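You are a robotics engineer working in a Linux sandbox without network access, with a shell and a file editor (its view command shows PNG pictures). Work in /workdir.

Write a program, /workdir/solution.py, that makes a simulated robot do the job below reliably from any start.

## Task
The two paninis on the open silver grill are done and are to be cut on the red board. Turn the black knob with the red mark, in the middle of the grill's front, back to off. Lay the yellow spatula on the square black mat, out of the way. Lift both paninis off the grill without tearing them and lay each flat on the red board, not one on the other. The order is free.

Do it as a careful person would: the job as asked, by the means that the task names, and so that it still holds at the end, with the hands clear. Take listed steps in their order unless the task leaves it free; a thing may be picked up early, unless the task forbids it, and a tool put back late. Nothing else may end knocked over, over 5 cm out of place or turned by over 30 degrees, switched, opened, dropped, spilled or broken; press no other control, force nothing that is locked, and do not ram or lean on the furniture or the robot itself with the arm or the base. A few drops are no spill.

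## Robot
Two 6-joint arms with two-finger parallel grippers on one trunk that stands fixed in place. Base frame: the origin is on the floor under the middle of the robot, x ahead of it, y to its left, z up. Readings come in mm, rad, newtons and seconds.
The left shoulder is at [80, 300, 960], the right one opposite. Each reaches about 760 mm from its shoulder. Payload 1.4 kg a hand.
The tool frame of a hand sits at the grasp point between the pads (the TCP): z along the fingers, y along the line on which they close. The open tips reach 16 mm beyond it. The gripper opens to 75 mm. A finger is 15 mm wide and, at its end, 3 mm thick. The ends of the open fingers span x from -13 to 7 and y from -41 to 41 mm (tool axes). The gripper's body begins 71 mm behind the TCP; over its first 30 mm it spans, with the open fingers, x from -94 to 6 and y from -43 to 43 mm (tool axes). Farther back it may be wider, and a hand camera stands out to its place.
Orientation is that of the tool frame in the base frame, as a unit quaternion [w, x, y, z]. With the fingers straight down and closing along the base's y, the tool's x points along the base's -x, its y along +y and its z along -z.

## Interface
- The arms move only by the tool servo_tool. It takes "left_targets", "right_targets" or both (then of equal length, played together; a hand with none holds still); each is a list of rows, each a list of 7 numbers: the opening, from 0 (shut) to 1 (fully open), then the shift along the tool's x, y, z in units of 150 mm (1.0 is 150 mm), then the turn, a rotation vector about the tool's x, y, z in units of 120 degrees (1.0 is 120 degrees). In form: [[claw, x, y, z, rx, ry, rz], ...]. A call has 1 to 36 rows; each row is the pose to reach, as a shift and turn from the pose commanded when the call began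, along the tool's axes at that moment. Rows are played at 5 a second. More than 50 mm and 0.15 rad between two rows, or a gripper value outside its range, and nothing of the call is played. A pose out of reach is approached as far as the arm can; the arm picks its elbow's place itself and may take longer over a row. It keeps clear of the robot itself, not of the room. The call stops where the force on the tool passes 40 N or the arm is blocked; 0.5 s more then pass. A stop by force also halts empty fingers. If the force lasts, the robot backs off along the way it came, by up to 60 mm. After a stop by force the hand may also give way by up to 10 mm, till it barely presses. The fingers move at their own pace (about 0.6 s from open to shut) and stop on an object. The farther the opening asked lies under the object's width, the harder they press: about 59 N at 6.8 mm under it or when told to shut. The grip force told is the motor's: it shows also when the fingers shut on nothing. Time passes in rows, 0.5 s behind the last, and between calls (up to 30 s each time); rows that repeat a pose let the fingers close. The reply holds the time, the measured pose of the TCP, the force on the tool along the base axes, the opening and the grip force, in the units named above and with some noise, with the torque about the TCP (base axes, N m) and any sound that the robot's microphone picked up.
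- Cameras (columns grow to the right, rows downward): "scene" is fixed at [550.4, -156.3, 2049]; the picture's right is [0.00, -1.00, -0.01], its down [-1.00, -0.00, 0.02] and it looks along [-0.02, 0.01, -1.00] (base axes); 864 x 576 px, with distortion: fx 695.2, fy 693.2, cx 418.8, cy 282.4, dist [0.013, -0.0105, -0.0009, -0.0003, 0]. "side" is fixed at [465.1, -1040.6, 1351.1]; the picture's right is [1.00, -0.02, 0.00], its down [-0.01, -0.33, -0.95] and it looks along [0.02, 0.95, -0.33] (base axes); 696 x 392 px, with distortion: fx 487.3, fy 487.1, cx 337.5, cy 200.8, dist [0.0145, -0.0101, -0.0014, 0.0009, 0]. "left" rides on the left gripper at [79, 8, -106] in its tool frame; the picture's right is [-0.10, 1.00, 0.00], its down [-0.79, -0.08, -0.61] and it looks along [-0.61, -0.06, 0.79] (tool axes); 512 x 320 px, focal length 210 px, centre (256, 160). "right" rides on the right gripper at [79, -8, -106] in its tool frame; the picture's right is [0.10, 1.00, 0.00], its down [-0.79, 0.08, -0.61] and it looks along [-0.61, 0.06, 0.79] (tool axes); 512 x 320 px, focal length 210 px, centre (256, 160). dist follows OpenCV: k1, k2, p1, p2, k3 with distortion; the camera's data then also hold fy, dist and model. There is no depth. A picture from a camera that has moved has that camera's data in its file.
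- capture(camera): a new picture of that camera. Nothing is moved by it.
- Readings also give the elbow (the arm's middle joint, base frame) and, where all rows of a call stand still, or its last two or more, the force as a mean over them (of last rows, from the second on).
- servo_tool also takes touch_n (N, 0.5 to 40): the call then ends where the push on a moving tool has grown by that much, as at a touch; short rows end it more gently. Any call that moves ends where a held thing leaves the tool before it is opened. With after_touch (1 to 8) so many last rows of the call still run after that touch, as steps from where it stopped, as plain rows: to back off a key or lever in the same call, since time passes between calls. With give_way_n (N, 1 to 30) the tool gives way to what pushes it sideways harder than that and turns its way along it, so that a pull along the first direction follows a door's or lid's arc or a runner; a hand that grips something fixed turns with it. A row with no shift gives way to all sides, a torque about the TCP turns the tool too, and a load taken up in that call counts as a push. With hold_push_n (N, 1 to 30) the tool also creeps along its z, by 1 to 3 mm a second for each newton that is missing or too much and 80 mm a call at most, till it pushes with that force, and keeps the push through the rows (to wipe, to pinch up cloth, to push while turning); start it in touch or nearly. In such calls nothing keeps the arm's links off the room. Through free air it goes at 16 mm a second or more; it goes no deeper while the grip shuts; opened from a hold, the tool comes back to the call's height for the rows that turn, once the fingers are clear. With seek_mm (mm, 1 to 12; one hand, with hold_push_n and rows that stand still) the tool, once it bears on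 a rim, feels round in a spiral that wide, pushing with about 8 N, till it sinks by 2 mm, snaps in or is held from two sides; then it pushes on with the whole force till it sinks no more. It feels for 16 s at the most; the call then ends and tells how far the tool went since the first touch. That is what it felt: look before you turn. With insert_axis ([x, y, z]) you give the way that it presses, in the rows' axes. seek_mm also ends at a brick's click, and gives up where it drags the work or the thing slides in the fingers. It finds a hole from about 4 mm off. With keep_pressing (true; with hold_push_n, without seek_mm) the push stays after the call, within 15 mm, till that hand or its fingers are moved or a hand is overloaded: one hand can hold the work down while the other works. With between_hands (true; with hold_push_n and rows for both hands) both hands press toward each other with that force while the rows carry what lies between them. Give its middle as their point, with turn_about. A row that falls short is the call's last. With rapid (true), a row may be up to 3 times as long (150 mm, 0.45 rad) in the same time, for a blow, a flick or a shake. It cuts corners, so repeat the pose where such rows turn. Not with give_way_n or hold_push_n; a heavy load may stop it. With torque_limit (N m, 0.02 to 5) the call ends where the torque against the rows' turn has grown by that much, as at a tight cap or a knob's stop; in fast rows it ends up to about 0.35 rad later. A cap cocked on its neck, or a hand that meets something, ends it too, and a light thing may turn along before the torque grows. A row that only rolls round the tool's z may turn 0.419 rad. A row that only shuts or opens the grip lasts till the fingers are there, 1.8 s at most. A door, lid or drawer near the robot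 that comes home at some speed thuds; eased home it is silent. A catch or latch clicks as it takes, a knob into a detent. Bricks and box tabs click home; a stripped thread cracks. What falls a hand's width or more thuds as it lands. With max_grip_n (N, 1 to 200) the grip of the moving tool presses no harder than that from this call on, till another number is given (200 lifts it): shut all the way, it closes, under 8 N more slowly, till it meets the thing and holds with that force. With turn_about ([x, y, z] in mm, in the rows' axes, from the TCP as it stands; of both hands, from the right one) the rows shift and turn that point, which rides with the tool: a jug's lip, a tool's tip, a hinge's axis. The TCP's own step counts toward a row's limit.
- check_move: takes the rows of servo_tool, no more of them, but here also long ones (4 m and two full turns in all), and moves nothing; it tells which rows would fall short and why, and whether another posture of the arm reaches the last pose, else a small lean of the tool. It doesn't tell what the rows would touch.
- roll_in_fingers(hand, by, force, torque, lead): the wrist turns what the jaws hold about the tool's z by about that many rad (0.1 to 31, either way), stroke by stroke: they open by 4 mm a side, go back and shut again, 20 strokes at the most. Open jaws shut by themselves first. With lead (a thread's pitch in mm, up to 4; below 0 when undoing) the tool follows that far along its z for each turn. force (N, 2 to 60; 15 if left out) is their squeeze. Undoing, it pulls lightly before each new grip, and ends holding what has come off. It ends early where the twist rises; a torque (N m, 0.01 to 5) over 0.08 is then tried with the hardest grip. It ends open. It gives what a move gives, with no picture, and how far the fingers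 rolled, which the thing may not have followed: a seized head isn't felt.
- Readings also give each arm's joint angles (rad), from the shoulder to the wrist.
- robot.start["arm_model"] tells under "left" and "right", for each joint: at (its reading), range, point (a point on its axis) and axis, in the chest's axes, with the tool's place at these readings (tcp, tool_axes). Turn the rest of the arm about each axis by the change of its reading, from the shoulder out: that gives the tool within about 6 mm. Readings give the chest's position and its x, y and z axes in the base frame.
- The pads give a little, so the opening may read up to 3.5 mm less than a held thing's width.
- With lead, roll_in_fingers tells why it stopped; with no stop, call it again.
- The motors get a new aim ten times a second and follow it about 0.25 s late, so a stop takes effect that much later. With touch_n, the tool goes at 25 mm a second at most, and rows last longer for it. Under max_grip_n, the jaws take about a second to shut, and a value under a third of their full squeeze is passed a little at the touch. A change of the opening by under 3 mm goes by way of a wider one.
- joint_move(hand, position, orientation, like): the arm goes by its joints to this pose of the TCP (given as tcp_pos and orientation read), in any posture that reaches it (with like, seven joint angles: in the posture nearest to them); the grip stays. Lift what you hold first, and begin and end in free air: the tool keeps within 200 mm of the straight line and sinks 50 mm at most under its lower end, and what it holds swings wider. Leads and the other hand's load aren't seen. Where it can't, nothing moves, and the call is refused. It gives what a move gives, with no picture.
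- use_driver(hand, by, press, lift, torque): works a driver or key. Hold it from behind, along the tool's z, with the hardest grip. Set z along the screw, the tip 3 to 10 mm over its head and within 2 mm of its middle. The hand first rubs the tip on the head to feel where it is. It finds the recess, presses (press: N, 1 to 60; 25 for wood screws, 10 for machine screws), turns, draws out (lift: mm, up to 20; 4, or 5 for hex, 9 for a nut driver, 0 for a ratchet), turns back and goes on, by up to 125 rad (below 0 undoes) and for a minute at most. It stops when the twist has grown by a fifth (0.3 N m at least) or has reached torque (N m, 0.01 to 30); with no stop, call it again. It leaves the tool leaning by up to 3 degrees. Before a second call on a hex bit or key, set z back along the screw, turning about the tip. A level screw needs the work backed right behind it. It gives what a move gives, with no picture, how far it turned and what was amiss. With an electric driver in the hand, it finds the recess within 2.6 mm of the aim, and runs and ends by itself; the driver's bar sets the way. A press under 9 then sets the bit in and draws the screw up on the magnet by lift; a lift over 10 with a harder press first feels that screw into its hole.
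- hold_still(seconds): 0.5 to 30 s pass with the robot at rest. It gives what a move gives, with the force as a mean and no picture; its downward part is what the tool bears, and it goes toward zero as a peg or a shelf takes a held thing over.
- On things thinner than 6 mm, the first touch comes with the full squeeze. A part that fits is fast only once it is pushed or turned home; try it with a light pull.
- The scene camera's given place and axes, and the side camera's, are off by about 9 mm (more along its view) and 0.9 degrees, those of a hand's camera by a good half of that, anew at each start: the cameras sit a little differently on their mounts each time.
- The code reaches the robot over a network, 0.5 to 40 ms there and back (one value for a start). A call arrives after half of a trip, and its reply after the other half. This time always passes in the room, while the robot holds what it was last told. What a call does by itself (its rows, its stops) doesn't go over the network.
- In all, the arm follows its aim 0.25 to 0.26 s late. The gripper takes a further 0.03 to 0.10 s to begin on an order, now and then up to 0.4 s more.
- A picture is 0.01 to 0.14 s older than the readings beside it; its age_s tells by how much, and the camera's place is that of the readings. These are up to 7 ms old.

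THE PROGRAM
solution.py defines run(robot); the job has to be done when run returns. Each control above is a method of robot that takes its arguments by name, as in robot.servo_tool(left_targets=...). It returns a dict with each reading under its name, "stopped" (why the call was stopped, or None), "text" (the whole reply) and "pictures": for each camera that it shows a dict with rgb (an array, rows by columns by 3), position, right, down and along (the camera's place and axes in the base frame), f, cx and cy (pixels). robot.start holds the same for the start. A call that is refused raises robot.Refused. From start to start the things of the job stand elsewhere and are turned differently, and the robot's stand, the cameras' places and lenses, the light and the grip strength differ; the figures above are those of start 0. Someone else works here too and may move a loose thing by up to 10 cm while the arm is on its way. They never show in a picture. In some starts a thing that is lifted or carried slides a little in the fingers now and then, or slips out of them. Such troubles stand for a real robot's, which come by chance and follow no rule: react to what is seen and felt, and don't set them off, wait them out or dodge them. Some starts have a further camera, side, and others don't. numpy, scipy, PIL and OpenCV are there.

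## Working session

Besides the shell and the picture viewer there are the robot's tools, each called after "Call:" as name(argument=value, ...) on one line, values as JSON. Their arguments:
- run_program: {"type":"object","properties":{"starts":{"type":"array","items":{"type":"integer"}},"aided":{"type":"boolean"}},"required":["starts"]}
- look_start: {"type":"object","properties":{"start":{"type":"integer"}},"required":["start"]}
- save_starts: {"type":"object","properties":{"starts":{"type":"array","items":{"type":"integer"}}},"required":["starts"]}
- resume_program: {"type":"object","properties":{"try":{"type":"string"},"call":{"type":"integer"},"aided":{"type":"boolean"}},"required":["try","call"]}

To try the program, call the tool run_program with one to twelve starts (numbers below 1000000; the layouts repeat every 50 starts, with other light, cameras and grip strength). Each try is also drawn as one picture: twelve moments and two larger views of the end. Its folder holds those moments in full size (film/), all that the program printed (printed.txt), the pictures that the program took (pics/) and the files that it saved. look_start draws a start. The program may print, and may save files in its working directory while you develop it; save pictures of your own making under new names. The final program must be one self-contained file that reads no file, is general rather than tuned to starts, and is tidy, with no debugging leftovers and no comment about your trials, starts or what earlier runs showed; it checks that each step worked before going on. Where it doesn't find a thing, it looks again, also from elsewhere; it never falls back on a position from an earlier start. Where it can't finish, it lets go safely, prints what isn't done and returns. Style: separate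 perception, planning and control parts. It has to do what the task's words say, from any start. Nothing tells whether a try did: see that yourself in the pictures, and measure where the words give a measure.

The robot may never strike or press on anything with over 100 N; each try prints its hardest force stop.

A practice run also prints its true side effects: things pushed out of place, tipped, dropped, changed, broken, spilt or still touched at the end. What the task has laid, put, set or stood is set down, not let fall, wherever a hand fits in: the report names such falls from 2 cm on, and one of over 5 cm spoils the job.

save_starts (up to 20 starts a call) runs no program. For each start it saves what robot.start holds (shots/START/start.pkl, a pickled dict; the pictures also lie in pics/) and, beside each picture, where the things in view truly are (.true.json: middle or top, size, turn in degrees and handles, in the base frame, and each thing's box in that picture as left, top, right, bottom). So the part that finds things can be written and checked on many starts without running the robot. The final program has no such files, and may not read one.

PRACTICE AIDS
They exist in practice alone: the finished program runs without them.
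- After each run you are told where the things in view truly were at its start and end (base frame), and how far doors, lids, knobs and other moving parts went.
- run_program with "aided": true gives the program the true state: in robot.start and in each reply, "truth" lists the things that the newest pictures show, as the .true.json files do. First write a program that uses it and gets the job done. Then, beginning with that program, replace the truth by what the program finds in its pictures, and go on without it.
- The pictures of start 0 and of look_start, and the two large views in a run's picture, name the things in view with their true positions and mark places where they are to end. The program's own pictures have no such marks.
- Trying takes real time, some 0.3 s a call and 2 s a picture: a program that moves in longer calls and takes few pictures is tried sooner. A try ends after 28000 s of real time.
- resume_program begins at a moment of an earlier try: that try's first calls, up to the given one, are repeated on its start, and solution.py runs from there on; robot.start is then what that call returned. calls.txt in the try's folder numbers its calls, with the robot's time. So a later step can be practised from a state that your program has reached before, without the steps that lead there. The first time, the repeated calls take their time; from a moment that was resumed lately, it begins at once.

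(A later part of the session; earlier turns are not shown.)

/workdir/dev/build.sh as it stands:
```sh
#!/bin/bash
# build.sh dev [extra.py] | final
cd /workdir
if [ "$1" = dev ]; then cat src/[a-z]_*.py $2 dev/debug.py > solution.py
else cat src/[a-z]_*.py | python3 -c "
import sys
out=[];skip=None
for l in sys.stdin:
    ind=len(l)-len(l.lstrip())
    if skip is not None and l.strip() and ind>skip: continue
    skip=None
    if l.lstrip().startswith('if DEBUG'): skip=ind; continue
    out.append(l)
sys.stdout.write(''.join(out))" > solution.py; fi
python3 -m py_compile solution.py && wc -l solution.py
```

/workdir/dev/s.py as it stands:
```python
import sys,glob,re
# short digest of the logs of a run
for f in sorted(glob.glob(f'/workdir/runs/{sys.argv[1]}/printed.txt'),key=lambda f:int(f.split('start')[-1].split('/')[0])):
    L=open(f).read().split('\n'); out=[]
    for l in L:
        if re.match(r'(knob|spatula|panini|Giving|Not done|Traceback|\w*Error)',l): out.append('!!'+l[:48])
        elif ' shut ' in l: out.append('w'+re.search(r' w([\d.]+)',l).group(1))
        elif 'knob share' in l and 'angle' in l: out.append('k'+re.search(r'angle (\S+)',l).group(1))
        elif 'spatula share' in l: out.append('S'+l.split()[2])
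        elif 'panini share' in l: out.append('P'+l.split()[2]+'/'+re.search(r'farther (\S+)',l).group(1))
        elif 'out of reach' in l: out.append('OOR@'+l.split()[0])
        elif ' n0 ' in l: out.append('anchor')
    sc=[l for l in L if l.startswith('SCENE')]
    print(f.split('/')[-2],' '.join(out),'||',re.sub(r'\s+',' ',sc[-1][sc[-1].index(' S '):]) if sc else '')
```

```bash
cd /workdir; for s in 524 238 527 515 534 532; do echo == $s; sed -n '/^SHOVE/,$p' runs/057_start$s/printed.txt | grep -v "^   pic\|hover\|travel" | sed -n '1,22p' | cut -c1-150 | grep "SHOVE\|PINCH\|shut\|panini\|move n[2-9] " | sed 's/M\[.*\] w/w/' | head -13; done; python3 dev/s.py '057_*' | cut -c1-200 | grep -i "spatula:"
```

```text
== 524
SHOVE 15
115.0 r move n8 p[ 607 -565 1019] e[-0.5 -0.3 -1.3] 0.2d F[-13   7  -5] w74.9 g0.0 P650,-601,1024  
panini: shoved
116.9 r move n3 p[ 588 -551 1054] e[ 2.  -4.8 -6.9] 0.5d F[ 6 -3  2] w74.9 g0.0   
PINCH Pinch(hand='right', heading=20, tilt=60, offset=8.607939175284459) [ 651.2 -598.9 1004. ] -41.50178361561016
   panini share 0.80 [-3.3  6.1 -2.2] farther -4.2 [ 0.7 -0.2  1.4]
126.1 r move n3 p[ 575 -554 1030] e[-0.5  0.2  9.9] 0.8d F[ 0 -2  3] w74.9 g0.1   
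128.7 r move n3 p[ 588 -560 1017] e[-0.8  0.2 -2.9] 0.1d F[-5  2 -2] w74.9 g0.0   
131.1 r move n6 p[ 622 -574 1019] e[-1.1 -1.  -0.4] 0.4d F[-13   5  -4] w74.9 g0.1 P670,-601,1024  
133.1 r shut n2 p[ 622 -574 1020] e[-1. -1. -0.] 0.4d F[-6  2 -1] w58.0 g4.8   
134.0 r shut n2 p[ 622 -574 1020] e[-1.  -0.9  0.1] 0.4d F[-7  3  0] w51.1 g6.9   
136.1 r move n8 p[ 606 -567 1043] e[ -2.9   1.  -27.1] 3.8d F[-2  1 -5] w46.4 g7.0 P655,-593,1036 A550,-180,915  
149.5 r move n5 p[ 392 -138 1006] e[ 4.8 -1.5  2.8] 1.8d F[ 2  0 -4] w74.9 g0.0   
== 238
SHOVE 21
123.0 r move n9 p[ 610 -572 1029] e[-0.3  0.3  1.1] 0.1d F[-12   4  -4] w74.9 g0.0 P654,-610,1024  
panini: shoved
124.9 r move n3 p[ 589 -555 1063] e[ 3.7 -5.5 -5.4] 0.3d F[ 6 -3  1] w74.9 g0.1   
PINCH Pinch(hand='right', heading=25, tilt=60, offset=13.594419843020994) [ 650.5 -614.8 1004. ] -43.32953940566853
   panini share 0.78 [-2.5  7.4  6. ] farther -5.0 [-0.9  0.5  0.9]
134.1 r move n2 p[ 575 -570 1037] e[-0.  -1.3  8.8] 0.7d F[ 5 -3  4] w74.9 g0.1   
136.8 r move n3 p[ 588 -572 1027] e[-0.4  1.  -1.4] 0.1d F[-6  4 -3] w74.9 g0.0   
138.5 r move n6 p[ 623 -585 1026] e[-1.1 -0.6 -2.2] 0.3d F[-10   4  -3] w74.9 g0.1 P674,-611,1024  
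140.5 r shut n2 p[ 623 -584 1027] e[-0.7  0.3 -1.3] 0.6d F[-12   6   0] w57.0 g6.3 P675,-611,1024  
141.4 r shut n2 p[ 624 -584 1027] e[-0.1  0.3 -1.3] 0.5d F[-10   4   1] w51.7 g7.4 P676,-612,1024  
143.5 r move n8 p[ 607 -578 1056] e[ -2.4   1.8 -22. ] 3.1d F[-2  2 -6] w46.0 g6.8 P660,-602,1040  
154.3 r move n9 p[ 423 -157  948] e[ 2.5  0.6 11.6] 2.6d F[2 2 3] w41.4 g7.3 P470,-198,943  
== 527
SHOVE 15
111.3 r move n8 p[ 605 -625 1035] e[0.6 0.5 0.7] 0.1d F[-11   5  -4] w75.1 g0.0 P649,-657,1024  
panini: shoved
113.1 r move n3 p[ 586 -609 1066] e[ 3.5 -4.5 -6.3] 0.3d F[ 7 -4  3] w75.1 g0.0 P649,-656,1024  
PINCH Pinch(hand='right', heading=15, tilt=56, offset=5.9653173105977615) [ 640.8 -671.  1004. ] -42.94751907515161
   panini share 0.88 [ 2.5 15.6 14.4] farther -4.0 [ 0.  -0.3 -1.4]
122.6 r move n2 p[ 575 -614 1030] e[ 1.1 -1.9 -7. ] 0.7d F[ 7 -5  3] w75.1 g0.1   
124.5 r move n3 p[ 584 -617 1049] e[-2.   1.5 11.2] 1.5d F[-6  4 -3] w75.1 g0.0   
126.6 r move n4 p[ 610 -631 1039] e[ 0.8 -2.   1.5] 0.5d F[-10   6  -4] w75.1 g0.1 P653,-658,1024  
128.5 r shut n2 p[ 611 -631 1038] e[ 1.9 -1.6  0.6] 0.5d F[-10   5   0] w59.9 g4.9 P655,-659,1024  
129.5 r shut n2 p[ 612 -632 1038] e[ 3.5 -2.6  0.7] 0.7d F[ 8 -6  5] w53.7 g7.9 P657,-659,1024  
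143.2 r move n7 p[ 424 -216  954] e[1.2 0.6 6.9] 1.1d F[2 0 1] w46.7 g8.1 P446,-269,945  
145.7 r move n5 p[ 405 -188 1029] e[ 1.5 -5.5  7.8] 1.9d F[1 1 0] w74.5 g0.1   
== 515
SHOVE 21
114.0 r move n9 p[ 610 -527 1038] e[0.5 0.8 0.4] 0.2d F[-10   4  -4] w75.0 g0.1 P651,-560,1024  
panini: shoved
116.1 r move n4 p[ 561 -502 1068] e[ -0.6  -3.8 -12.7] 2.6d F[ 7 -2  4] w75.0 g0.1 P650,-560,1024  
PINCH Pinch(hand='right', heading=20, tilt=55, offset=10.198595169971538) [ 645.6 -564.9 1004. ] -43.272836061327595
   panini share 0.84 [ 0.4  4.5 15.9] farther -2.6 [-1.1 -0.4  0.3]
126.7 r move n3 p[ 589 -525 1036] e[ 2.  -0.8 -3.7] 0.5d F[-7  2 -2] w75.0 g0.1   
129.2 r move n6 p[ 620 -538 1039] e[-0.9  0.4 -0.6] 0.3d F[-8  4 -4] w75.0 g0.1 P670,-562,1024  
130.9 r shut n2 p[ 621 -538 1039] e[-0.6  0.3 -0.1] 0.4d F[-5  2  0] w60.5 g4.6 P671,-562,1024  
131.8 r shut n2 p[ 621 -538 1039] e[-0.6  0.4 -0. ] 0.4d F[-6  2  0] w52.4 g7.4 P671,-563,1024  
134.2 r move n9 p[ 601 -530 1066] e[ -1.   -0.1 -23.3] 3.1d F[ 6 -2  1] w48.0 g7.2 P650,-553,1038  
145.3 r move n7 p[ 415 -114  953] e[ 0.2 -0.5  3.9] 1.1d F[3 5 2] w42.5 g7.7 P456,-166,943  
147.8 r move n5 p[ 386  -90 1030] e[-0.6 -4.7  7.8] 2.1d F[-4 -6 -4] w75.0 g0.1   
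== 534
SHOVE 27
panini: shoved
115.7 r move n3 p[ 593 -554 1035] e[  3.6  -7.2 -13.4] 1.6d F[ 0 -1 -1] w74.9 g0.0   
PINCH Pinch(hand='right', heading=5, tilt=55, offset=2.4084642760929995) [ 645.7 -592.7 1004. ] -35.05153639303843
   panini share 0.74 [ -3.8   1.7 -13.7] farther -0.4 [ 0.1  3.1 -0.9]
124.9 r move n3 p[ 570 -547 1016] e[-1.   0.3  6.4] 0.4d F[ 2 -3  2] w74.9 g0.0   
127.5 r move n3 p[ 582 -554 1005] e[-0.9  0.5 -4.7] 0.3d F[-6  2 -2] w74.9 g0.1   
130.7 r move n6 p[ 614 -572 1012] e[-0.5  0.8  2.3] 0.3d F[-12   6  -4] w74.9 g0.5 P661,-608,1024  
133.2 r shut n2 p[ 616 -572 1012] e[0.8 0.3 1.9] 0.2d F[-4  1  0] w51.5 g4.7 P664,-608,1024  
135.0 r move n2 p[ 624 -576 1012] e[0.8 1.2 3.3] 0.1d F[-9  4 -2] w74.5 g0.1 P665,-608,1024  
138.1 r shut n2 p[ 624 -578 1010] e[ 1.8 -0.4  2.1] 0.3d F[-12   5   0] w55.5 g6.4 P667,-609,1024  
139.0 r shut n2 p[ 625 -578 1011] e[ 2.  -0.5  2.6] 0.3d F[-7  3  1] w50.4 g7.9   
141.6 r move n8 p[ 604 -567 1030] e[ -2.8   1.6 -28.1] 3.6d F[ 2  0 -3] w47.2 g7.7 P646,-598,1033  
== 532
SHOVE 33
panini: shoved
87.2 r move n4 p[ 586 -611 1055] e[  0.   -3.1 -11.8] 2.0d F[ 8 -5  4] w75.0 g0.1 P661,-663,1024  
PINCH Pinch(hand='right', heading=25, tilt=60, offset=11.910939059978931) [ 655.1 -673.1 1004. ] -39.39896720733813
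   panini share 0.75 [ 0.1 12.7  9.9] farther -2.2 [-1.1  0.1 -0.8]
97.1 r move n2 p[ 578 -631 1028] e[ 0.1 -2.7 -4.1] 0.5d F[ 7 -6  4] w75.0 g0.1   
99.8 r move n3 p[ 591 -631 1046] e[-0.8  0.7 13.8] 1.6d F[-6  5 -3] w75.0 g0.1   
102.9 r move n5 p[ 618 -638 1032] e[-2.  -1.7 -0.6] 0.2d F[-10   6  -4] w75.0 g0.1 P673,-661,1024  
105.6 r shut n2 p[ 619 -638 1032] e[-0.9 -1.8 -0. ] 0.2d F[-5  2  1] w54.3 g4.9 P675,-661,1024  
109.3 r shut n2 p[ 625 -638 1035] e[ 1.  -1.6  3.8] 0.7d F[-9  5  0] w56.6 g5.6 P678,-660,1024  
110.2 r shut n2 p[ 624 -638 1032] e[ 0.3 -1.1  1.6] 0.5d F[-10   6   0] w50.2 g7.5 P677,-660,1024  
057_start238 k84.0 S99/71/84/4 w17.9 !!spatula: stopped in row 12 (right hand): the hel anchor S52/99/54/53 !!spatula: it has rolled over and needs another ho S31/92/66/62 w14.4 w14.1 P0.81/-4.8 w56.2
```

```bash
cd /workdir; cp -r src /tmp/src_057; dev/build.sh dev; cat dev/s.py
```

```text
1671 solution.py
import sys,glob,re
# short digest of the logs of a run
for f in sorted(glob.glob(f'/workdir/runs/{sys.argv[1]}/printed.txt'),key=lambda f:int(f.split('start')[-1].split('/')[0])):
    L=open(f).read().split('\n'); out=[]
    for l in L:
        if re.match(r'(knob|spatula|panini|Giving|Not done|Traceback|\w*Error)',l): out.append('!!'+l[:48])
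        elif ' shut ' in l: out.append('w'+re.search(r' w([\d.]+)',l).group(1))
        elif 'knob share' in l and 'angle' in l: out.append('k'+re.search(r'angle (\S+)',l).group(1))
        elif 'spatula share' in l: out.append('S'+l.split()[2])
        elif 'panini share' in l: out.append('P'+l.split()[2]+'/'+re.search(r'farther (\S+)',l).group(1))
        elif 'out of reach' in l: out.append('OOR@'+l.split()[0])
        elif ' n0 ' in l: out.append('anchor')
    sc=[l for l in L if l.startswith('SCENE')]
    print(f.split('/')[-2],' '.join(out),'||',re.sub(r'\s+',' ',sc[-1][sc[-1].index(' S '):]) if sc else '')
```

Call:
run_program(starts=[551,552,554,555,557,558,560,561,563,564,566,567], aided=true)

```text
start 551: the program ran to its end; ended at 157 s after 105 calls; force stops 0; side effects: none; picture: runs/058_start551/film.png
truly, at the start (base frame, mm): function dial middle [512.0, -518.0, 957.0], turned to 80.5 degrees (shut 0.0, open 80.0); high heat spatula middle [550.0, -181.0, 936.0], turned -90.0 degrees; table mat top [460.0, 221.0, 916.0], turned 169.0 degrees; panini middle [620.0, -457.0, 1024.0]; board top [550.0, -180.0, 921.0], turned 0.0 degrees; panini middle [616.0, -590.0, 1024.0]; table mat middle [460.0, 221.0, 913.0], turned 169.0 degrees; heat dial middle [512.0, -590.0, 956.0], turned to 216.0 degrees (shut 0.0, open 216.0); dinner plate middle [550.0, 600.0, 922.0], turned -90.0 degrees; top right drawer unit drawer middle [542.0, -590.0, 778.0], slid to 0.0 (shut 0.0, open 475.0); panini grill middle [650.0, -520.0, 974.0], turned -90.0 degrees; left cabinet drawer middle [542.0, 555.0, 778.0], slid to 0.0 (shut 0.0, open 475.0); plastic board middle [550.0, -180.0, 915.0], turned 0.0 degrees
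truly, at the end (base frame, mm): function dial middle [512.0, -518.0, 957.0], turned to 0.7 degrees (shut 0.0, open 80.0); high heat spatula middle [461.0, 221.0, 932.0], turned -56.0 degrees; table mat top [459.0, 220.0, 916.0], turned 169.0 degrees; panini middle [607.0, -148.0, 941.0]; board top [550.0, -180.0, 921.0], turned 0.0 degrees; panini middle [478.0, -186.0, 941.0]; heat dial middle [512.0, -590.0, 956.0], turned to 216.0 degrees (shut 0.0, open 216.0); dinner plate middle [550.0, 600.0, 922.0], turned -90.0 degrees; table mat middle [459.0, 220.0, 913.0], turned 169.0 degrees; panini grill middle [650.0, -520.0, 974.0], turned -90.0 degrees; top right drawer unit drawer middle [542.0, -590.0, 778.0], slid to 0.0 (shut 0.0, open 475.0)
truly, parts that move: function dial turns from 0 (shut) to 80 (open) degrees: 80.5 at the start, 0.7 to 80.5 on the way, 0.7 at the end; heat dial turns from 0 (shut) to 216 (open) degrees: 216 at the start, 216 to 216 on the way, 216 at the end; top right drawer unit drawer slides from 0 (shut) to 475 (open) mm: 0 at the start, 0 to 0 on the way, 0 at the end; left cabinet drawer slides from 0 (shut) to 475 (open) mm: 0 at the start, 0 to 0 on the way, 0 at the end; second right drawer unit drawer slides from 0 (shut) to 475 (open) mm: 0 at the start, 0 to 0 on the way, 0 at the end; upper grill plate turns from 0 (shut) to 21 (open) degrees: 2.6 at the start, 2 to 2.6 on the way, 2 at the end; grill lid turns from 0 (shut) to 90 (open) degrees: 90 at the start, 90 to 90 on the way, 90 at the end; middle cabinet drawer slides from 0 (shut) to 475 (open) mm: 0 at the start, 0 to 0 on the way, 0 at the end

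start 552: the program ran to its end; ended at 153 s after 110 calls; force stops 0; side effects: none; picture: runs/058_start552/film.png
truly, at the start (base frame, mm): function dial middle [512.0, -518.0, 957.0], turned to 80.5 degrees (shut 0.0, open 80.0); high heat spatula middle [550.0, -181.0, 936.0], turned -90.0 degrees; table mat top [484.0, 194.0, 916.0], turned -160.0 degrees; panini middle [620.0, -457.0, 1024.0]; board top [550.0, -180.0, 921.0], turned 0.0 degrees; panini middle [616.0, -590.0, 1024.0]; table mat middle [484.0, 194.0, 913.0], turned -160.0 degrees; heat dial middle [512.0, -590.0, 956.0], turned to 216.0 degrees (shut 0.0, open 216.0); dinner plate middle [550.0, 600.0, 922.0], turned -90.0 degrees; top right drawer unit drawer middle [542.0, -590.0, 778.0], slid to 0.0 (shut 0.0, open 475.0); panini grill middle [650.0, -520.0, 974.0], turned -90.0 degrees; left cabinet drawer middle [542.0, 555.0, 778.0], slid to 0.0 (shut 0.0, open 475.0); plastic board middle [550.0, -180.0, 915.0], turned 0.0 degrees
truly, at the end (base frame, mm): function dial middle [512.0, -518.0, 957.0], turned to -0.5 degrees (shut 0.0, open 80.0); high heat spatula middle [483.0, 188.0, 932.0], turned -26.0 degrees; table mat top [484.0, 194.0, 916.0], turned -160.0 degrees; panini middle [612.0, -160.0, 941.0]; board top [550.0, -180.0, 921.0], turned 0.0 degrees; panini middle [475.0, -200.0, 941.0]; heat dial middle [512.0, -590.0, 956.0], turned to 216.0 degrees (shut 0.0, open 216.0); dinner plate middle [550.0, 600.0, 922.0], turned -90.0 degrees; panini grill middle [650.0, -520.0, 974.0], turned -90.0 degrees; top right drawer unit drawer middle [542.0, -590.0, 778.0], slid to 0.0 (shut 0.0, open 475.0); table mat middle [484.0, 194.0, 913.0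], turned -160.0 degrees
truly, parts that move: function dial turns from 0 (shut) to 80 (open) degrees: 80.5 at the start, -0.5 to 80.5 on the way, -0.5 at the end; heat dial turns from 0 (shut) to 216 (open) degrees: 216 at the start, 216 to 216 on the way, 216 at the end; top right drawer unit drawer slides from 0 (shut) to 475 (open) mm: 0 at the start, 0 to 0 on the way, 0 at the end; left cabinet drawer slides from 0 (shut) to 475 (open) mm: 0 at the start, 0 to 0 on the way, 0 at the end; second right drawer unit drawer slides from 0 (shut) to 475 (open) mm: 0 at the start, 0 to 0 on the way, 0 at the end; upper grill plate turns from 0 (shut) to 21 (open) degrees: 2.6 at the start, 2.1 to 2.6 on the way, 2.1 at the end; grill lid turns from 0 (shut) to 90 (open) degrees: 90 at the start, 90 to 90 on the way, 90 at the end; middle cabinet drawer slides from 0 (shut) to 475 (open) mm: 0 at the start, 0 to 0 on the way, 0 at the end

start 554: the program ran to its end; ended at 137 s after 91 calls; force stops 0; side effects: none; picture: runs/058_start554/film.png
truly, at the start (base frame, mm): function dial middle [512.0, -518.0, 957.0], turned to 80.5 degrees (shut 0.0, open 80.0); high heat spatula middle [550.0, -181.0, 936.0], turned -90.0 degrees; table mat top [472.0, 156.0, 916.0], turned -8.0 degrees; panini middle [620.0, -457.0, 1024.0]; board top [550.0, -180.0, 921.0], turned 0.0 degrees; panini middle [616.0, -590.0, 1024.0]; table mat middle [472.0, 156.0, 913.0], turned -8.0 degrees; heat dial middle [512.0, -590.0, 956.0], turned to 216.0 degrees (shut 0.0, open 216.0); dinner plate middle [550.0, 600.0, 922.0], turned -90.0 degrees; top right drawer unit drawer middle [542.0, -590.0, 778.0], slid to 0.0 (shut 0.0, open 475.0); panini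 grill middle [650.0, -520.0, 974.0], turned -90.0 degrees; left cabinet drawer middle [542.0, 555.0, 778.0], slid to 0.0 (shut 0.0, open 475.0); plastic board middle [550.0, -180.0, 915.0], turned 0.0 degrees
truly, at the end (base frame, mm): function dial middle [512.0, -518.0, 957.0], turned to 0.4 degrees (shut 0.0, open 80.0); high heat spatula middle [479.0, 135.0, 932.0], turned -47.0 degrees; table mat top [472.0, 156.0, 916.0], turned -8.0 degrees; panini middle [611.0, -161.0, 941.0]; board top [550.0, -180.0, 921.0], turned 0.0 degrees; panini middle [479.0, -198.0, 941.0]; heat dial middle [512.0, -590.0, 956.0], turned to 216.0 degrees (shut 0.0, open 216.0); dinner plate middle [550.0, 600.0, 922.0], turned -90.0 degrees; panini grill middle [650.0, -520.0, 974.0], turned -90.0 degrees; left cabinet drawer middle [542.0, 555.0, 778.0], slid to 0.0 (shut 0.0, open 475.0); top right drawer unit drawer middle [542.0, -590.0, 778.0], slid to 0.0 (shut 0.0, open 475.0); drip drawer middle [660.0, -632.0, 929.0], slid to 0.0 (shut 0.0, open 95.0); table mat middle [472.0, 156.0, 913.0], turned -8.0 degrees
truly, parts that move: function dial turns from 0 (shut) to 80 (open) degrees: 80.5 at the start, 0.4 to 80.5 on the way, 0.4 at the end; heat dial turns from 0 (shut) to 216 (open) degrees: 216 at the start, 216 to 216 on the way, 216 at the end; top right drawer unit drawer slides from 0 (shut) to 475 (open) mm: 0 at the start, 0 to 0 on the way, 0 at the end; left cabinet drawer slides from 0 (shut) to 475 (open) mm: 0 at the start, 0 to 0 on the way, 0 at the end; drip drawer slides from 0 (shut) to 95 (open) mm: 0 at the start, 0 to 0 on the way, 0 at the end; second right drawer unit drawer slides from 0 (shut) to 475 (open) mm: 0 at the start, 0 to 0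 on the way, 0 at the end; upper grill plate turns from 0 (shut) to 21 (open) degrees: 2.6 at the start, 1.7 to 2.6 on the way, 1.7 at the end; grill lid turns from 0 (shut) to 90 (open) degrees: 90 at the start, 90 to 90 on the way, 90 at the end

start 555: the program ran to its end; ended at 162 s after 108 calls; force stops 0; side effects: none; picture: runs/058_start555/film.png
truly, at the start (base frame, mm): function dial middle [512.0, -468.0, 957.0], turned to 80.5 degrees (shut 0.0, open 80.0); high heat spatula middle [550.0, -131.0, 936.0], turned -90.0 degrees; table mat top [539.0, 251.0, 916.0], turned 48.0 degrees; panini middle [620.0, -407.0, 1024.0]; board top [550.0, -130.0, 921.0], turned 0.0 degrees; panini middle [616.0, -540.0, 1024.0]; table mat middle [539.0, 251.0, 913.0], turned 48.0 degrees; heat dial middle [512.0, -540.0, 956.0], turned to 216.0 degrees (shut 0.0, open 216.0); top right drawer unit drawer middle [542.0, -540.0, 778.0], slid to 0.0 (shut 0.0, open 475.0); panini grill middle [650.0, -470.0, 974.0], turned -90.0 degrees; middle cabinet drawer middle [542.0, 35.0, 778.0], slid to 0.0 (shut 0.0, open 475.0); dinner plate middle [550.0, 650.0, 922.0], turned -90.0 degrees
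truly, at the end (base frame, mm): function dial middle [512.0, -468.0, 957.0], turned to -0.2 degrees (shut 0.0, open 80.0); high heat spatula middle [546.0, 248.0, 932.0], turned 2.0 degrees; table mat top [539.0, 251.0, 916.0], turned 48.0 degrees; panini middle [613.0, -121.0, 941.0]; board top [550.0, -130.0, 921.0], turned 0.0 degrees; panini middle [476.0, -162.0, 941.0]; heat dial middle [512.0, -540.0, 956.0], turned to 216.0 degrees (shut 0.0, open 216.0); dinner plate middle [550.0, 650.0, 922.0], turned -90.0 degrees; panini grill middle [650.0, -470.0, 974.0], turned -90.0 degrees; top right drawer unit drawer middle [542.0, -540.0, 778.0], slid to 0.0 (shut 0.0, open 475.0); table mat middle [539.0, 251.0, 913.0], turned 48.0 degrees; drip drawer middle [660.0, -582.0, 929.0], slid to 0.0 (shut 0.0, open 95.0)
truly, parts that move: function dial turns from 0 (shut) to 80 (open) degrees: 80.5 at the start, -0.2 to 80.5 on the way, -0.2 at the end; heat dial turns from 0 (shut) to 216 (open) degrees: 216 at the start, 216 to 216 on the way, 216 at the end; top right drawer unit drawer slides from 0 (shut) to 475 (open) mm: 0 at the start, 0 to 0 on the way, 0 at the end; middle cabinet drawer slides from 0 (shut) to 475 (open) mm: 0 at the start, 0 to 0 on the way, 0 at the end; drip drawer slides from 0 (shut) to 95 (open) mm: 0 at the start, 0 to 0 on the way, 0 at the end; second right drawer unit drawer slides from 0 (shut) to 475 (open) mm: 0 at the start, 0 to 0 on the way, 0 at the end; upper grill plate turns from 0 (shut) to 21 (open) degrees: 2.6 at the start, 2.1 to 2.6 on the way, 2.1 at the end; grill lid turns from 0 (shut) to 90 (open) degrees: 90 at the start, 90 to 90 on the way, 90 at the end

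start 557: the program ran to its end; ended at 120 s after 83 calls; force stops 0; side effects: none; picture: runs/058_start557/film.png
truly, at the start (base frame, mm): function dial middle [512.0, -518.0, 957.0], turned to 80.5 degrees (shut 0.0, open 80.0); high heat spatula middle [550.0, -181.0, 936.0], turned -90.0 degrees; table mat top [483.0, 168.0, 916.0], turned 89.0 degrees; panini middle [620.0, -457.0, 1024.0]; board top [550.0, -180.0, 921.0], turned 0.0 degrees; panini middle [616.0, -590.0, 1024.0]; table mat middle [483.0, 168.0, 913.0], turned 89.0 degrees; heat dial middle [512.0, -590.0, 956.0], turned to 216.0 degrees (shut 0.0, open 216.0); dinner plate middle [550.0, 600.0, 922.0], turned -90.0 degrees; top right drawer unit drawer middle [542.0, -590.0, 778.0], slid to 0.0 (shut 0.0, open 475.0); panini grill middle [650.0, -520.0, 974.0], turned -90.0 degrees; left cabinet drawer middle [542.0, 555.0, 778.0], slid to 0.0 (shut 0.0, open 475.0); plastic board middle [550.0, -180.0, 915.0], turned 0.0 degrees
truly, at the end (base frame, mm): function dial middle [512.0, -518.0, 957.0], turned to -0.9 degrees (shut 0.0, open 80.0); high heat spatula middle [483.0, 133.0, 932.0], turned -50.0 degrees; table mat top [483.0, 168.0, 916.0], turned 89.0 degrees; panini middle [608.0, -174.0, 941.0]; board top [551.0, -180.0, 921.0], turned 0.0 degrees; panini middle [469.0, -223.0, 941.0]; heat dial middle [512.0, -590.0, 956.0], turned to 216.0 degrees (shut 0.0, open 216.0); dinner plate middle [550.0, 600.0, 922.0], turned -90.0 degrees; panini grill middle [650.0, -520.0, 974.0], turned -90.0 degrees; left cabinet drawer middle [542.0, 555.0, 778.0], slid to 0.0 (shut 0.0, open 475.0); top right drawer unit drawer middle [542.0, -590.0,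 778.0], slid to 0.0 (shut 0.0, open 475.0); table mat middle [483.0, 168.0, 913.0], turned 89.0 degrees; plastic board middle [551.0, -180.0, 915.0], turned 0.0 degrees
truly, parts that move: function dial turns from 0 (shut) to 80 (open) degrees: 80.5 at the start, -1 to 80.5 on the way, -0.9 at the end; heat dial turns from 0 (shut) to 216 (open) degrees: 216 at the start, 216 to 216 on the way, 216 at the end; top right drawer unit drawer slides from 0 (shut) to 475 (open) mm: 0 at the start, 0 to 0 on the way, 0 at the end; left cabinet drawer slides from 0 (shut) to 475 (open) mm: 0 at the start, 0 to 0 on the way, 0 at the end; second right drawer unit drawer slides from 0 (shut) to 475 (open) mm: 0 at the start, 0 to 0 on the way, 0 at the end; upper grill plate turns from 0 (shut) to 21 (open) degrees: 2.6 at the start, 2.1 to 2.6 on the way, 2.1 at the end; grill lid turns from 0 (shut) to 90 (open) degrees: 90 at the start, 90 to 90 on the way, 90 at the end; middle cabinet drawer slides from 0 (shut) to 475 (open) mm: 0 at the start, 0 to 0 on the way, 0 at the end

start 558: the program ran to its end; ended at 179 s after 125 calls; force stops 0; side effects: none; picture: runs/058_start558/film.png
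truly, at the start (base frame, mm): function dial middle [512.0, -518.0, 957.0], turned to 80.5 degrees (shut 0.0, open 80.0); high heat spatula middle [550.0, -181.0, 936.0], turned -90.0 degrees; table mat top [572.0, 245.0, 916.0], turned -75.0 degrees; panini middle [620.0, -457.0, 1024.0]; board top [550.0, -180.0, 921.0], turned 0.0 degrees; panini middle [616.0, -590.0, 1024.0]; table mat middle [572.0, 245.0, 913.0], turned -75.0 degrees; heat dial middle [512.0, -590.0, 956.0], turned to 216.0 degrees (shut 0.0, open 216.0); dinner plate middle [550.0, 600.0, 922.0], turned -90.0 degrees; top right drawer unit drawer middle [542.0, -590.0, 778.0], slid to 0.0 (shut 0.0, open 475.0); panini grill middle [650.0, -520.0, 974.0], turned -90.0 degrees; left cabinet drawer middle [542.0, 555.0, 778.0], slid to 0.0 (shut 0.0, open 475.0); plastic board middle [550.0, -180.0, 915.0], turned 0.0 degrees
truly, at the end (base frame, mm): function dial middle [512.0, -518.0, 957.0], turned to -0.3 degrees (shut 0.0, open 80.0); high heat spatula middle [568.0, 239.0, 932.0], turned -31.0 degrees; table mat top [572.0, 245.0, 916.0], turned -75.0 degrees; panini middle [602.0, -167.0, 941.0]; board top [550.0, -180.0, 921.0], turned 0.0 degrees; panini middle [464.0, -214.0, 941.0]; heat dial middle [512.0, -590.0, 956.0], turned to 216.0 degrees (shut 0.0, open 216.0); dinner plate middle [550.0, 600.0, 922.0], turned -90.0 degrees; panini grill middle [650.0, -520.0, 974.0], turned -90.0 degrees; top right drawer unit drawer middle [542.0, -590.0, 778.0], slid to 0.0 (shut 0.0, open 475.0); table mat middle [572.0, 245.0, 913.0], turned -75.0 degrees; plastic board middle [550.0, -180.0, 915.0], turned 0.0 degrees
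truly, parts that move: function dial turns from 0 (shut) to 80 (open) degrees: 80.5 at the start, -0.4 to 80.5 on the way, -0.3 at the end; heat dial turns from 0 (shut) to 216 (open) degrees: 216 at the start, 216 to 216 on the way, 216 at the end; top right drawer unit drawer slides from 0 (shut) to 475 (open) mm: 0 at the start, 0 to 0 on the way, 0 at the end; left cabinet drawer slides from 0 (shut) to 475 (open) mm: 0 at the start, 0 to 0 on the way, 0 at the end; second right drawer unit drawer slides from 0 (shut) to 475 (open) mm: 0 at the start, 0 to 0 on the way, 0 at the end; upper grill plate turns from 0 (shut) to 21 (open) degrees: 2.6 at the start, 2.1 to 2.6 on the way, 2.1 at the end; grill lid turns from 0 (shut) to 90 (open) degrees: 90 at the start, 90 to 90 on the way, 90 at the end; middle cabinet drawer slides from 0 (shut) to 475 (open) mm: 0 at the start, 0 to 0 on the way, 0 at the end

start 560: the program ran to its end; ended at 157 s after 113 calls; force stops 1, the hardest at 40 N; side effects: none; picture: runs/058_start560/film.png
truly, at the start (base frame, mm): function dial middle [512.0, -518.0, 957.0], turned to 80.5 degrees (shut 0.0, open 80.0); high heat spatula middle [550.0, -181.0, 936.0], turned -90.0 degrees; table mat top [490.0, 209.0, 916.0], turned 18.0 degrees; panini middle [620.0, -457.0, 1024.0]; board top [550.0, -180.0, 921.0], turned 0.0 degrees; panini middle [616.0, -590.0, 1024.0]; table mat middle [490.0, 209.0, 913.0], turned 18.0 degrees; heat dial middle [512.0, -590.0, 956.0], turned to 216.0 degrees (shut 0.0, open 216.0); dinner plate middle [550.0, 600.0, 922.0], turned -90.0 degrees; top right drawer unit drawer middle [542.0, -590.0, 778.0], slid to 0.0 (shut 0.0, open 475.0); panini grill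 middle [650.0, -520.0, 974.0], turned -90.0 degrees; left cabinet drawer middle [542.0, 555.0, 778.0], slid to 0.0 (shut 0.0, open 475.0); plastic board middle [550.0, -180.0, 915.0], turned 0.0 degrees
truly, at the end (base frame, mm): function dial middle [512.0, -518.0, 957.0], turned to 0.7 degrees (shut 0.0, open 80.0); high heat spatula middle [495.0, 219.0, 932.0], turned -27.0 degrees; table mat top [490.0, 209.0, 916.0], turned 18.0 degrees; panini middle [604.0, -146.0, 941.0]; board top [550.0, -180.0, 921.0], turned 0.0 degrees; panini middle [474.0, -183.0, 941.0]; heat dial middle [512.0, -590.0, 956.0], turned to 216.0 degrees (shut 0.0, open 216.0); dinner plate middle [550.0, 600.0, 922.0], turned -90.0 degrees; panini grill middle [650.0, -520.0, 974.0], turned -90.0 degrees; left cabinet drawer middle [542.0, 555.0, 778.0], slid to 0.0 (shut 0.0, open 475.0); table mat middle [490.0, 209.0, 913.0], turned 18.0 degrees; top right drawer unit drawer middle [542.0, -590.0, 778.0], slid to 0.0 (shut 0.0, open 475.0)
truly, parts that move: function dial turns from 0 (shut) to 80 (open) degrees: 80.5 at the start, 0.7 to 80.5 on the way, 0.7 at the end; heat dial turns from 0 (shut) to 216 (open) degrees: 216 at the start, 216 to 216 on the way, 216 at the end; top right drawer unit drawer slides from 0 (shut) to 475 (open) mm: 0 at the start, 0 to 0 on the way, 0 at the end; left cabinet drawer slides from 0 (shut) to 475 (open) mm: 0 at the start, 0 to 0 on the way, 0 at the end; second right drawer unit drawer slides from 0 (shut) to 475 (open) mm: 0 at the start, 0 to 0 on the way, 0 at the end; upper grill plate turns from 0 (shut) to 21 (open) degrees: 2.6 at the start, 1.8 to 2.6 on the way, 1.8 at the end; grill lid turns from 0 (shut) to 90 (open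) degrees: 90 at the start, 90 to 90 on the way, 90 at the end; middle cabinet drawer slides from 0 (shut) to 475 (open) mm: 0 at the start, 0 to 0 on the way, 0 at the end

start 561: the program ran to its end; ended at 155 s after 104 calls; force stops 0; side effects: none; picture: runs/058_start561/film.png
truly, at the start (base frame, mm): function dial middle [512.0, -468.0, 957.0], turned to 80.5 degrees (shut 0.0, open 80.0); high heat spatula middle [550.0, -131.0, 936.0], turned -90.0 degrees; table mat top [528.0, 238.0, 916.0], turned -122.0 degrees; panini middle [620.0, -407.0, 1024.0]; board top [550.0, -130.0, 921.0], turned 0.0 degrees; panini middle [616.0, -540.0, 1024.0]; table mat middle [528.0, 238.0, 913.0], turned -122.0 degrees; heat dial middle [512.0, -540.0, 956.0], turned to 216.0 degrees (shut 0.0, open 216.0); top right drawer unit drawer middle [542.0, -540.0, 778.0], slid to 0.0 (shut 0.0, open 475.0); panini grill middle [650.0, -470.0, 974.0], turned -90.0 degrees; middle cabinet drawer middle [542.0, 35.0, 778.0], slid to 0.0 (shut 0.0, open 475.0); dinner plate middle [550.0, 650.0, 922.0], turned -90.0 degrees
truly, at the end (base frame, mm): function dial middle [512.0, -468.0, 957.0], turned to -0.7 degrees (shut 0.0, open 80.0); high heat spatula middle [522.0, 238.0, 932.0], turned -74.0 degrees; table mat top [528.0, 238.0, 916.0], turned -122.0 degrees; panini middle [608.0, -113.0, 941.0]; board top [550.0, -130.0, 921.0], turned 0.0 degrees; panini middle [465.0, -145.0, 941.0]; heat dial middle [512.0, -540.0, 956.0], turned to 216.0 degrees (shut 0.0, open 216.0); table mat middle [528.0, 238.0, 913.0], turned -122.0 degrees; top right drawer unit drawer middle [542.0, -540.0, 778.0], slid to 0.0 (shut 0.0, open 475.0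); panini grill middle [650.0, -470.0, 974.0], turned -90.0 degrees
truly, parts that move: function dial turns from 0 (shut) to 80 (open) degrees: 80.5 at the start, -0.7 to 80.5 on the way, -0.7 at the end; heat dial turns from 0 (shut) to 216 (open) degrees: 216 at the start, 216 to 216 on the way, 216 at the end; top right drawer unit drawer slides from 0 (shut) to 475 (open) mm: 0 at the start, 0 to 0 on the way, 0 at the end; middle cabinet drawer slides from 0 (shut) to 475 (open) mm: 0 at the start, 0 to 0 on the way, 0 at the end; second right drawer unit drawer slides from 0 (shut) to 475 (open) mm: 0 at the start, 0 to 0 on the way, 0 at the end; upper grill plate turns from 0 (shut) to 21 (open) degrees: 2.6 at the start, 2.1 to 2.6 on the way, 2.1 at the end; grill lid turns from 0 (shut) to 90 (open) degrees: 90 at the start, 90 to 90 on the way, 90 at the end; left cabinet drawer slides from 0 (shut) to 475 (open) mm: 0 at the start, 0 to 0 on the way, 0 at the end

start 563: the program ran to its end; ended at 148 s after 102 calls; force stops 0; side effects: none; picture: runs/058_start563/film.png
truly, at the start (base frame, mm): function dial middle [512.0, -518.0, 957.0], turned to 80.5 degrees (shut 0.0, open 80.0); high heat spatula middle [550.0, -181.0, 936.0], turned -90.0 degrees; table mat top [474.0, 192.0, 916.0], turned -166.0 degrees; panini middle [620.0, -457.0, 1024.0]; board top [550.0, -180.0, 921.0], turned 0.0 degrees; panini middle [616.0, -590.0, 1024.0]; table mat middle [474.0, 192.0, 913.0], turned -166.0 degrees; heat dial middle [512.0, -590.0, 956.0], turned to 216.0 degrees (shut 0.0, open 216.0); dinner plate middle [550.0, 600.0, 922.0], turned -90.0 degrees; top right drawer unit drawer middle [542.0, -590.0, 778.0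], slid to 0.0 (shut 0.0, open 475.0); panini grill middle [650.0, -520.0, 974.0], turned -90.0 degrees; left cabinet drawer middle [542.0, 555.0, 778.0], slid to 0.0 (shut 0.0, open 475.0); plastic board middle [550.0, -180.0, 915.0], turned 0.0 degrees
truly, at the end (base frame, mm): function dial middle [512.0, -518.0, 957.0], turned to -0.0 degrees (shut 0.0, open 80.0); high heat spatula middle [482.0, 174.0, 932.0], turned -27.0 degrees; table mat top [474.0, 192.0, 916.0], turned -166.0 degrees; panini middle [617.0, -170.0, 941.0]; board top [550.0, -180.0, 921.0], turned 0.0 degrees; panini middle [481.0, -214.0, 941.0]; heat dial middle [512.0, -590.0, 956.0], turned to 216.0 degrees (shut 0.0, open 216.0); dinner plate middle [550.0, 600.0, 922.0], turned -90.0 degrees; panini grill middle [650.0, -520.0, 974.0], turned -90.0 degrees; top right drawer unit drawer middle [542.0, -590.0, 778.0], slid to 0.0 (shut 0.0, open 475.0); table mat middle [474.0, 192.0, 913.0], turned -166.0 degrees; plastic board middle [550.0, -180.0, 915.0], turned 0.0 degrees
truly, parts that move: function dial turns from 0 (shut) to 80 (open) degrees: 80.5 at the start, -0.1 to 80.5 on the way, -0 at the end; heat dial turns from 0 (shut) to 216 (open) degrees: 216 at the start, 216 to 216 on the way, 216 at the end; top right drawer unit drawer slides from 0 (shut) to 475 (open) mm: 0 at the start, 0 to 0 on the way, 0 at the end; left cabinet drawer slides from 0 (shut) to 475 (open) mm: 0 at the start, 0 to 0 on the way, 0 at the end; second right drawer unit drawer slides from 0 (shut) to 475 (open) mm: 0 at the start, 0 to 0 on the way, 0 at the end; upper grill plate turns from 0 (shut) to 21 (open) degrees: 2.6 at the start, 2.1 to 2.6 on the way, 2.1 at the end; grill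 lid turns from 0 (shut) to 90 (open) degrees: 90 at the start, 90 to 90 on the way, 90 at the end; middle cabinet drawer slides from 0 (shut) to 475 (open) mm: 0 at the start, 0 to 0 on the way, 0 at the end

start 564: the program ran to its end; ended at 148 s after 100 calls; force stops 0; side effects: none; picture: runs/058_start564/film.png
truly, at the start (base frame, mm): function dial middle [512.0, -518.0, 957.0], turned to 80.5 degrees (shut 0.0, open 80.0); high heat spatula middle [550.0, -181.0, 936.0], turned -90.0 degrees; table mat top [551.0, 240.0, 916.0], turned -62.0 degrees; panini middle [620.0, -457.0, 1024.0]; board top [550.0, -180.0, 921.0], turned 0.0 degrees; panini middle [616.0, -590.0, 1024.0]; table mat middle [551.0, 240.0, 913.0], turned -62.0 degrees; heat dial middle [512.0, -590.0, 956.0], turned to 216.0 degrees (shut 0.0, open 216.0); dinner plate middle [550.0, 600.0, 922.0], turned -90.0 degrees; top right drawer unit drawer middle [542.0, -590.0, 778.0], slid to 0.0 (shut 0.0, open 475.0); panini grill middle [650.0, -520.0, 974.0], turned -90.0 degrees; left cabinet drawer middle [542.0, 555.0, 778.0], slid to 0.0 (shut 0.0, open 475.0); plastic board middle [550.0, -180.0, 915.0], turned 0.0 degrees
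truly, at the end (base frame, mm): function dial middle [512.0, -518.0, 957.0], turned to -0.6 degrees (shut 0.0, open 80.0); high heat spatula middle [555.0, 229.0, 932.0], turned -20.0 degrees; table mat top [552.0, 240.0, 916.0], turned -62.0 degrees; panini middle [613.0, -165.0, 941.0]; board top [550.0, -180.0, 921.0], turned 0.0 degrees; panini middle [467.0, -203.0, 941.0]; heat dial middle [512.0, -590.0, 956.0], turned to 216.0 degrees (shut 0.0, open 216.0); dinner plate middle [550.0, 600.0, 922.0], turned -90.0 degrees; panini grill middle [650.0, -520.0, 974.0], turned -90.0 degrees; top right drawer unit drawer middle [542.0, -590.0, 778.0], slid to 0.0 (shut 0.0, open 475.0); table mat middle [552.0, 240.0, 913.0], turned -62.0 degrees; plastic board middle [550.0, -180.0, 915.0], turned 0.0 degrees
truly, parts that move: function dial turns from 0 (shut) to 80 (open) degrees: 80.5 at the start, -1.5 to 80.5 on the way, -0.6 at the end; heat dial turns from 0 (shut) to 216 (open) degrees: 216 at the start, 216 to 216 on the way, 216 at the end; top right drawer unit drawer slides from 0 (shut) to 475 (open) mm: 0 at the start, 0 to 0 on the way, 0 at the end; left cabinet drawer slides from 0 (shut) to 475 (open) mm: 0 at the start, 0 to 0 on the way, 0 at the end; second right drawer unit drawer slides from 0 (shut) to 475 (open) mm: 0 at the start, 0 to 0 on the way, 0 at the end; upper grill plate turns from 0 (shut) to 21 (open) degrees: 2.6 at the start, 1.9 to 2.6 on the way, 1.9 at the end; grill lid turns from 0 (shut) to 90 (open) degrees: 90 at the start, 90 to 90 on the way, 90 at the end; middle cabinet drawer slides from 0 (shut) to 475 (open) mm: 0 at the start, 0 to 0 on the way, 0 at the end

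start 566: the program ran to its end; ended at 158 s after 109 calls; force stops 0; side effects: none; picture: runs/058_start566/film.png
truly, at the start (base frame, mm): function dial middle [512.0, -518.0, 957.0], turned to 80.5 degrees (shut 0.0, open 80.0); high heat spatula middle [550.0, -181.0, 936.0], turned -90.0 degrees; table mat top [492.0, 215.0, 916.0], turned 171.0 degrees; panini middle [620.0, -457.0, 1024.0]; board top [550.0, -180.0, 921.0], turned 0.0 degrees; panini middle [616.0, -590.0, 1024.0]; table mat middle [492.0, 215.0, 913.0], turned 171.0 degrees; heat dial middle [512.0, -590.0, 956.0], turned to 216.0 degrees (shut 0.0, open 216.0); dinner plate middle [550.0, 600.0, 922.0], turned -90.0 degrees; top right drawer unit drawer middle [542.0, -590.0, 778.0], slid to 0.0 (shut 0.0, open 475.0); panini grill middle [650.0, -520.0, 974.0], turned -90.0 degrees; left cabinet drawer middle [542.0, 555.0, 778.0], slid to 0.0 (shut 0.0, open 475.0); plastic board middle [550.0, -180.0, 915.0], turned 0.0 degrees
truly, at the end (base frame, mm): function dial middle [512.0, -518.0, 957.0], turned to -0.6 degrees (shut 0.0, open 80.0); high heat spatula middle [494.0, 206.0, 932.0], turned -55.0 degrees; table mat top [492.0, 214.0, 916.0], turned 171.0 degrees; panini middle [611.0, -167.0, 941.0]; board top [550.0, -180.0, 921.0], turned 0.0 degrees; panini middle [473.0, -199.0, 941.0]; heat dial middle [512.0, -590.0, 956.0], turned to 216.0 degrees (shut 0.0, open 216.0); dinner plate middle [550.0, 600.0, 922.0], turned -90.0 degrees; panini grill middle [650.0, -520.0, 974.0], turned -90.0 degrees; left cabinet drawer middle [542.0, 555.0, 778.0], slid to 0.0 (shut 0.0, open 475.0); table mat middle [492.0, 214.0, 913.0], turned 171.0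 degrees; top right drawer unit drawer middle [542.0, -590.0, 778.0], slid to 0.0 (shut 0.0, open 475.0); plastic board middle [550.0, -180.0, 915.0], turned 0.0 degrees
truly, parts that move: function dial turns from 0 (shut) to 80 (open) degrees: 80.5 at the start, -1.8 to 80.5 on the way, -0.6 at the end; heat dial turns from 0 (shut) to 216 (open) degrees: 216 at the start, 216 to 216 on the way, 216 at the end; top right drawer unit drawer slides from 0 (shut) to 475 (open) mm: 0 at the start, 0 to 0 on the way, 0 at the end; left cabinet drawer slides from 0 (shut) to 475 (open) mm: 0 at the start, 0 to 0 on the way, 0 at the end; second right drawer unit drawer slides from 0 (shut) to 475 (open) mm: 0 at the start, 0 to 0 on the way, 0 at the end; upper grill plate turns from 0 (shut) to 21 (open) degrees: 2.6 at the start, 2.1 to 2.6 on the way, 2.1 at the end; grill lid turns from 0 (shut) to 90 (open) degrees: 90 at the start, 90 to 90 on the way, 90 at the end; middle cabinet drawer slides from 0 (shut) to 475 (open) mm: 0 at the start, 0 to 0 on the way, 0 at the end

start 567: the program ran to its end; ended at 155 s after 109 calls; force stops 0; side effects: none; picture: runs/058_start567/film.png
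truly, at the start (base frame, mm): function dial middle [512.0, -518.0, 957.0], turned to 80.5 degrees (shut 0.0, open 80.0); high heat spatula middle [550.0, -181.0, 936.0], turned -90.0 degrees; table mat top [571.0, 171.0, 916.0], turned -28.0 degrees; panini middle [620.0, -457.0, 1024.0]; board top [550.0, -180.0, 921.0], turned 0.0 degrees; panini middle [616.0, -590.0, 1024.0]; heat dial middle [512.0, -590.0, 956.0], turned to 216.0 degrees (shut 0.0, open 216.0); table mat middle [571.0, 171.0, 913.0], turned -28.0 degrees; dinner plate middle [550.0, 600.0, 922.0], turned -90.0 degrees; top right drawer unit drawer middle [542.0, -590.0, 778.0], slid to 0.0 (shut 0.0, open 475.0); panini grill middle [650.0, -520.0, 974.0], turned -90.0 degrees; left cabinet drawer middle [542.0, 555.0, 778.0], slid to 0.0 (shut 0.0, open 475.0); plastic board middle [550.0, -180.0, 915.0], turned 0.0 degrees
truly, at the end (base frame, mm): function dial middle [512.0, -518.0, 957.0], turned to -0.8 degrees (shut 0.0, open 80.0); high heat spatula middle [563.0, 159.0, 932.0], turned -72.0 degrees; table mat top [571.0, 171.0, 916.0], turned -28.0 degrees; panini middle [601.0, -163.0, 941.0]; board top [550.0, -180.0, 921.0], turned 0.0 degrees; panini middle [461.0, -210.0, 941.0]; heat dial middle [512.0, -590.0, 956.0], turned to 216.0 degrees (shut 0.0, open 216.0); dinner plate middle [550.0, 600.0, 922.0], turned -90.0 degrees; panini grill middle [650.0, -520.0, 974.0], turned -90.0 degrees; top right drawer unit drawer middle [542.0, -590.0, 778.0], slid to 0.0 (shut 0.0, open 475.0); drip drawer middle [660.0, -632.0, 929.0], slid to 0.0 (shut 0.0, open 95.0); plastic board middle [550.0, -180.0, 915.0], turned 0.0 degrees
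truly, parts that move: function dial turns from 0 (shut) to 80 (open) degrees: 80.5 at the start, -1.4 to 80.5 on the way, -0.8 at the end; heat dial turns from 0 (shut) to 216 (open) degrees: 216 at the start, 216 to 216 on the way, 216 at the end; top right drawer unit drawer slides from 0 (shut) to 475 (open) mm: 0 at the start, 0 to 0 on the way, 0 at the end; left cabinet drawer slides from 0 (shut) to 475 (open) mm: 0 at the start, 0 to 0 on the way, 0 at the end; drip drawer slides from 0 (shut) to 95 (open) mm: 0 at the start, 0 to 0 on the way, 0 at the end; second right drawer unit drawer slides from 0 (shut) to 475 (open) mm: 0 at the start, 0 to 0 on the way, 0 at the end; upper grill plate turns from 0 (shut) to 21 (open) degrees: 2.6 at the start, 2.1 to 2.6 on the way, 2.1 at the end; grill lid turns from 0 (shut) to 90 (open) degrees: 90 at the start, 90 to 90 on the way, 90 at the end
```

```bash
cd /workdir; python3 dev/s.py '058_start560' | head -60; grep -n -i "stopped" runs/058_start560/printed.txt | grep -v None | head
```

```text
058_start560 k84.0 k82.0 w8.1 k-1.0 S98/69/85/47 w17.7 S100/72/55/59 w18.9 P0.82/-5.8 w53.0 w57.4 w52.1 P0.84/0.1 w56.1 w49.3 anchor ||  S [495 236 916]152 6 [('[ 604 -133 921]-38', 28), ('[ 473 -170 921]-42', 25)]
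110:130.7 r move n6 p[ 566 -531 1007] e[-23.2  19.   -1.5] 1.6d F[ 0  0 -1] M[-6  7 -4] w74.7 g0.1 K0.7 stopped in row 4 (right hand): the force on the tool passed its limit at 40 N (the readings are from after the stop); the commanded pose is now the measured one stops so far: 1, the hardest at 40 N
```

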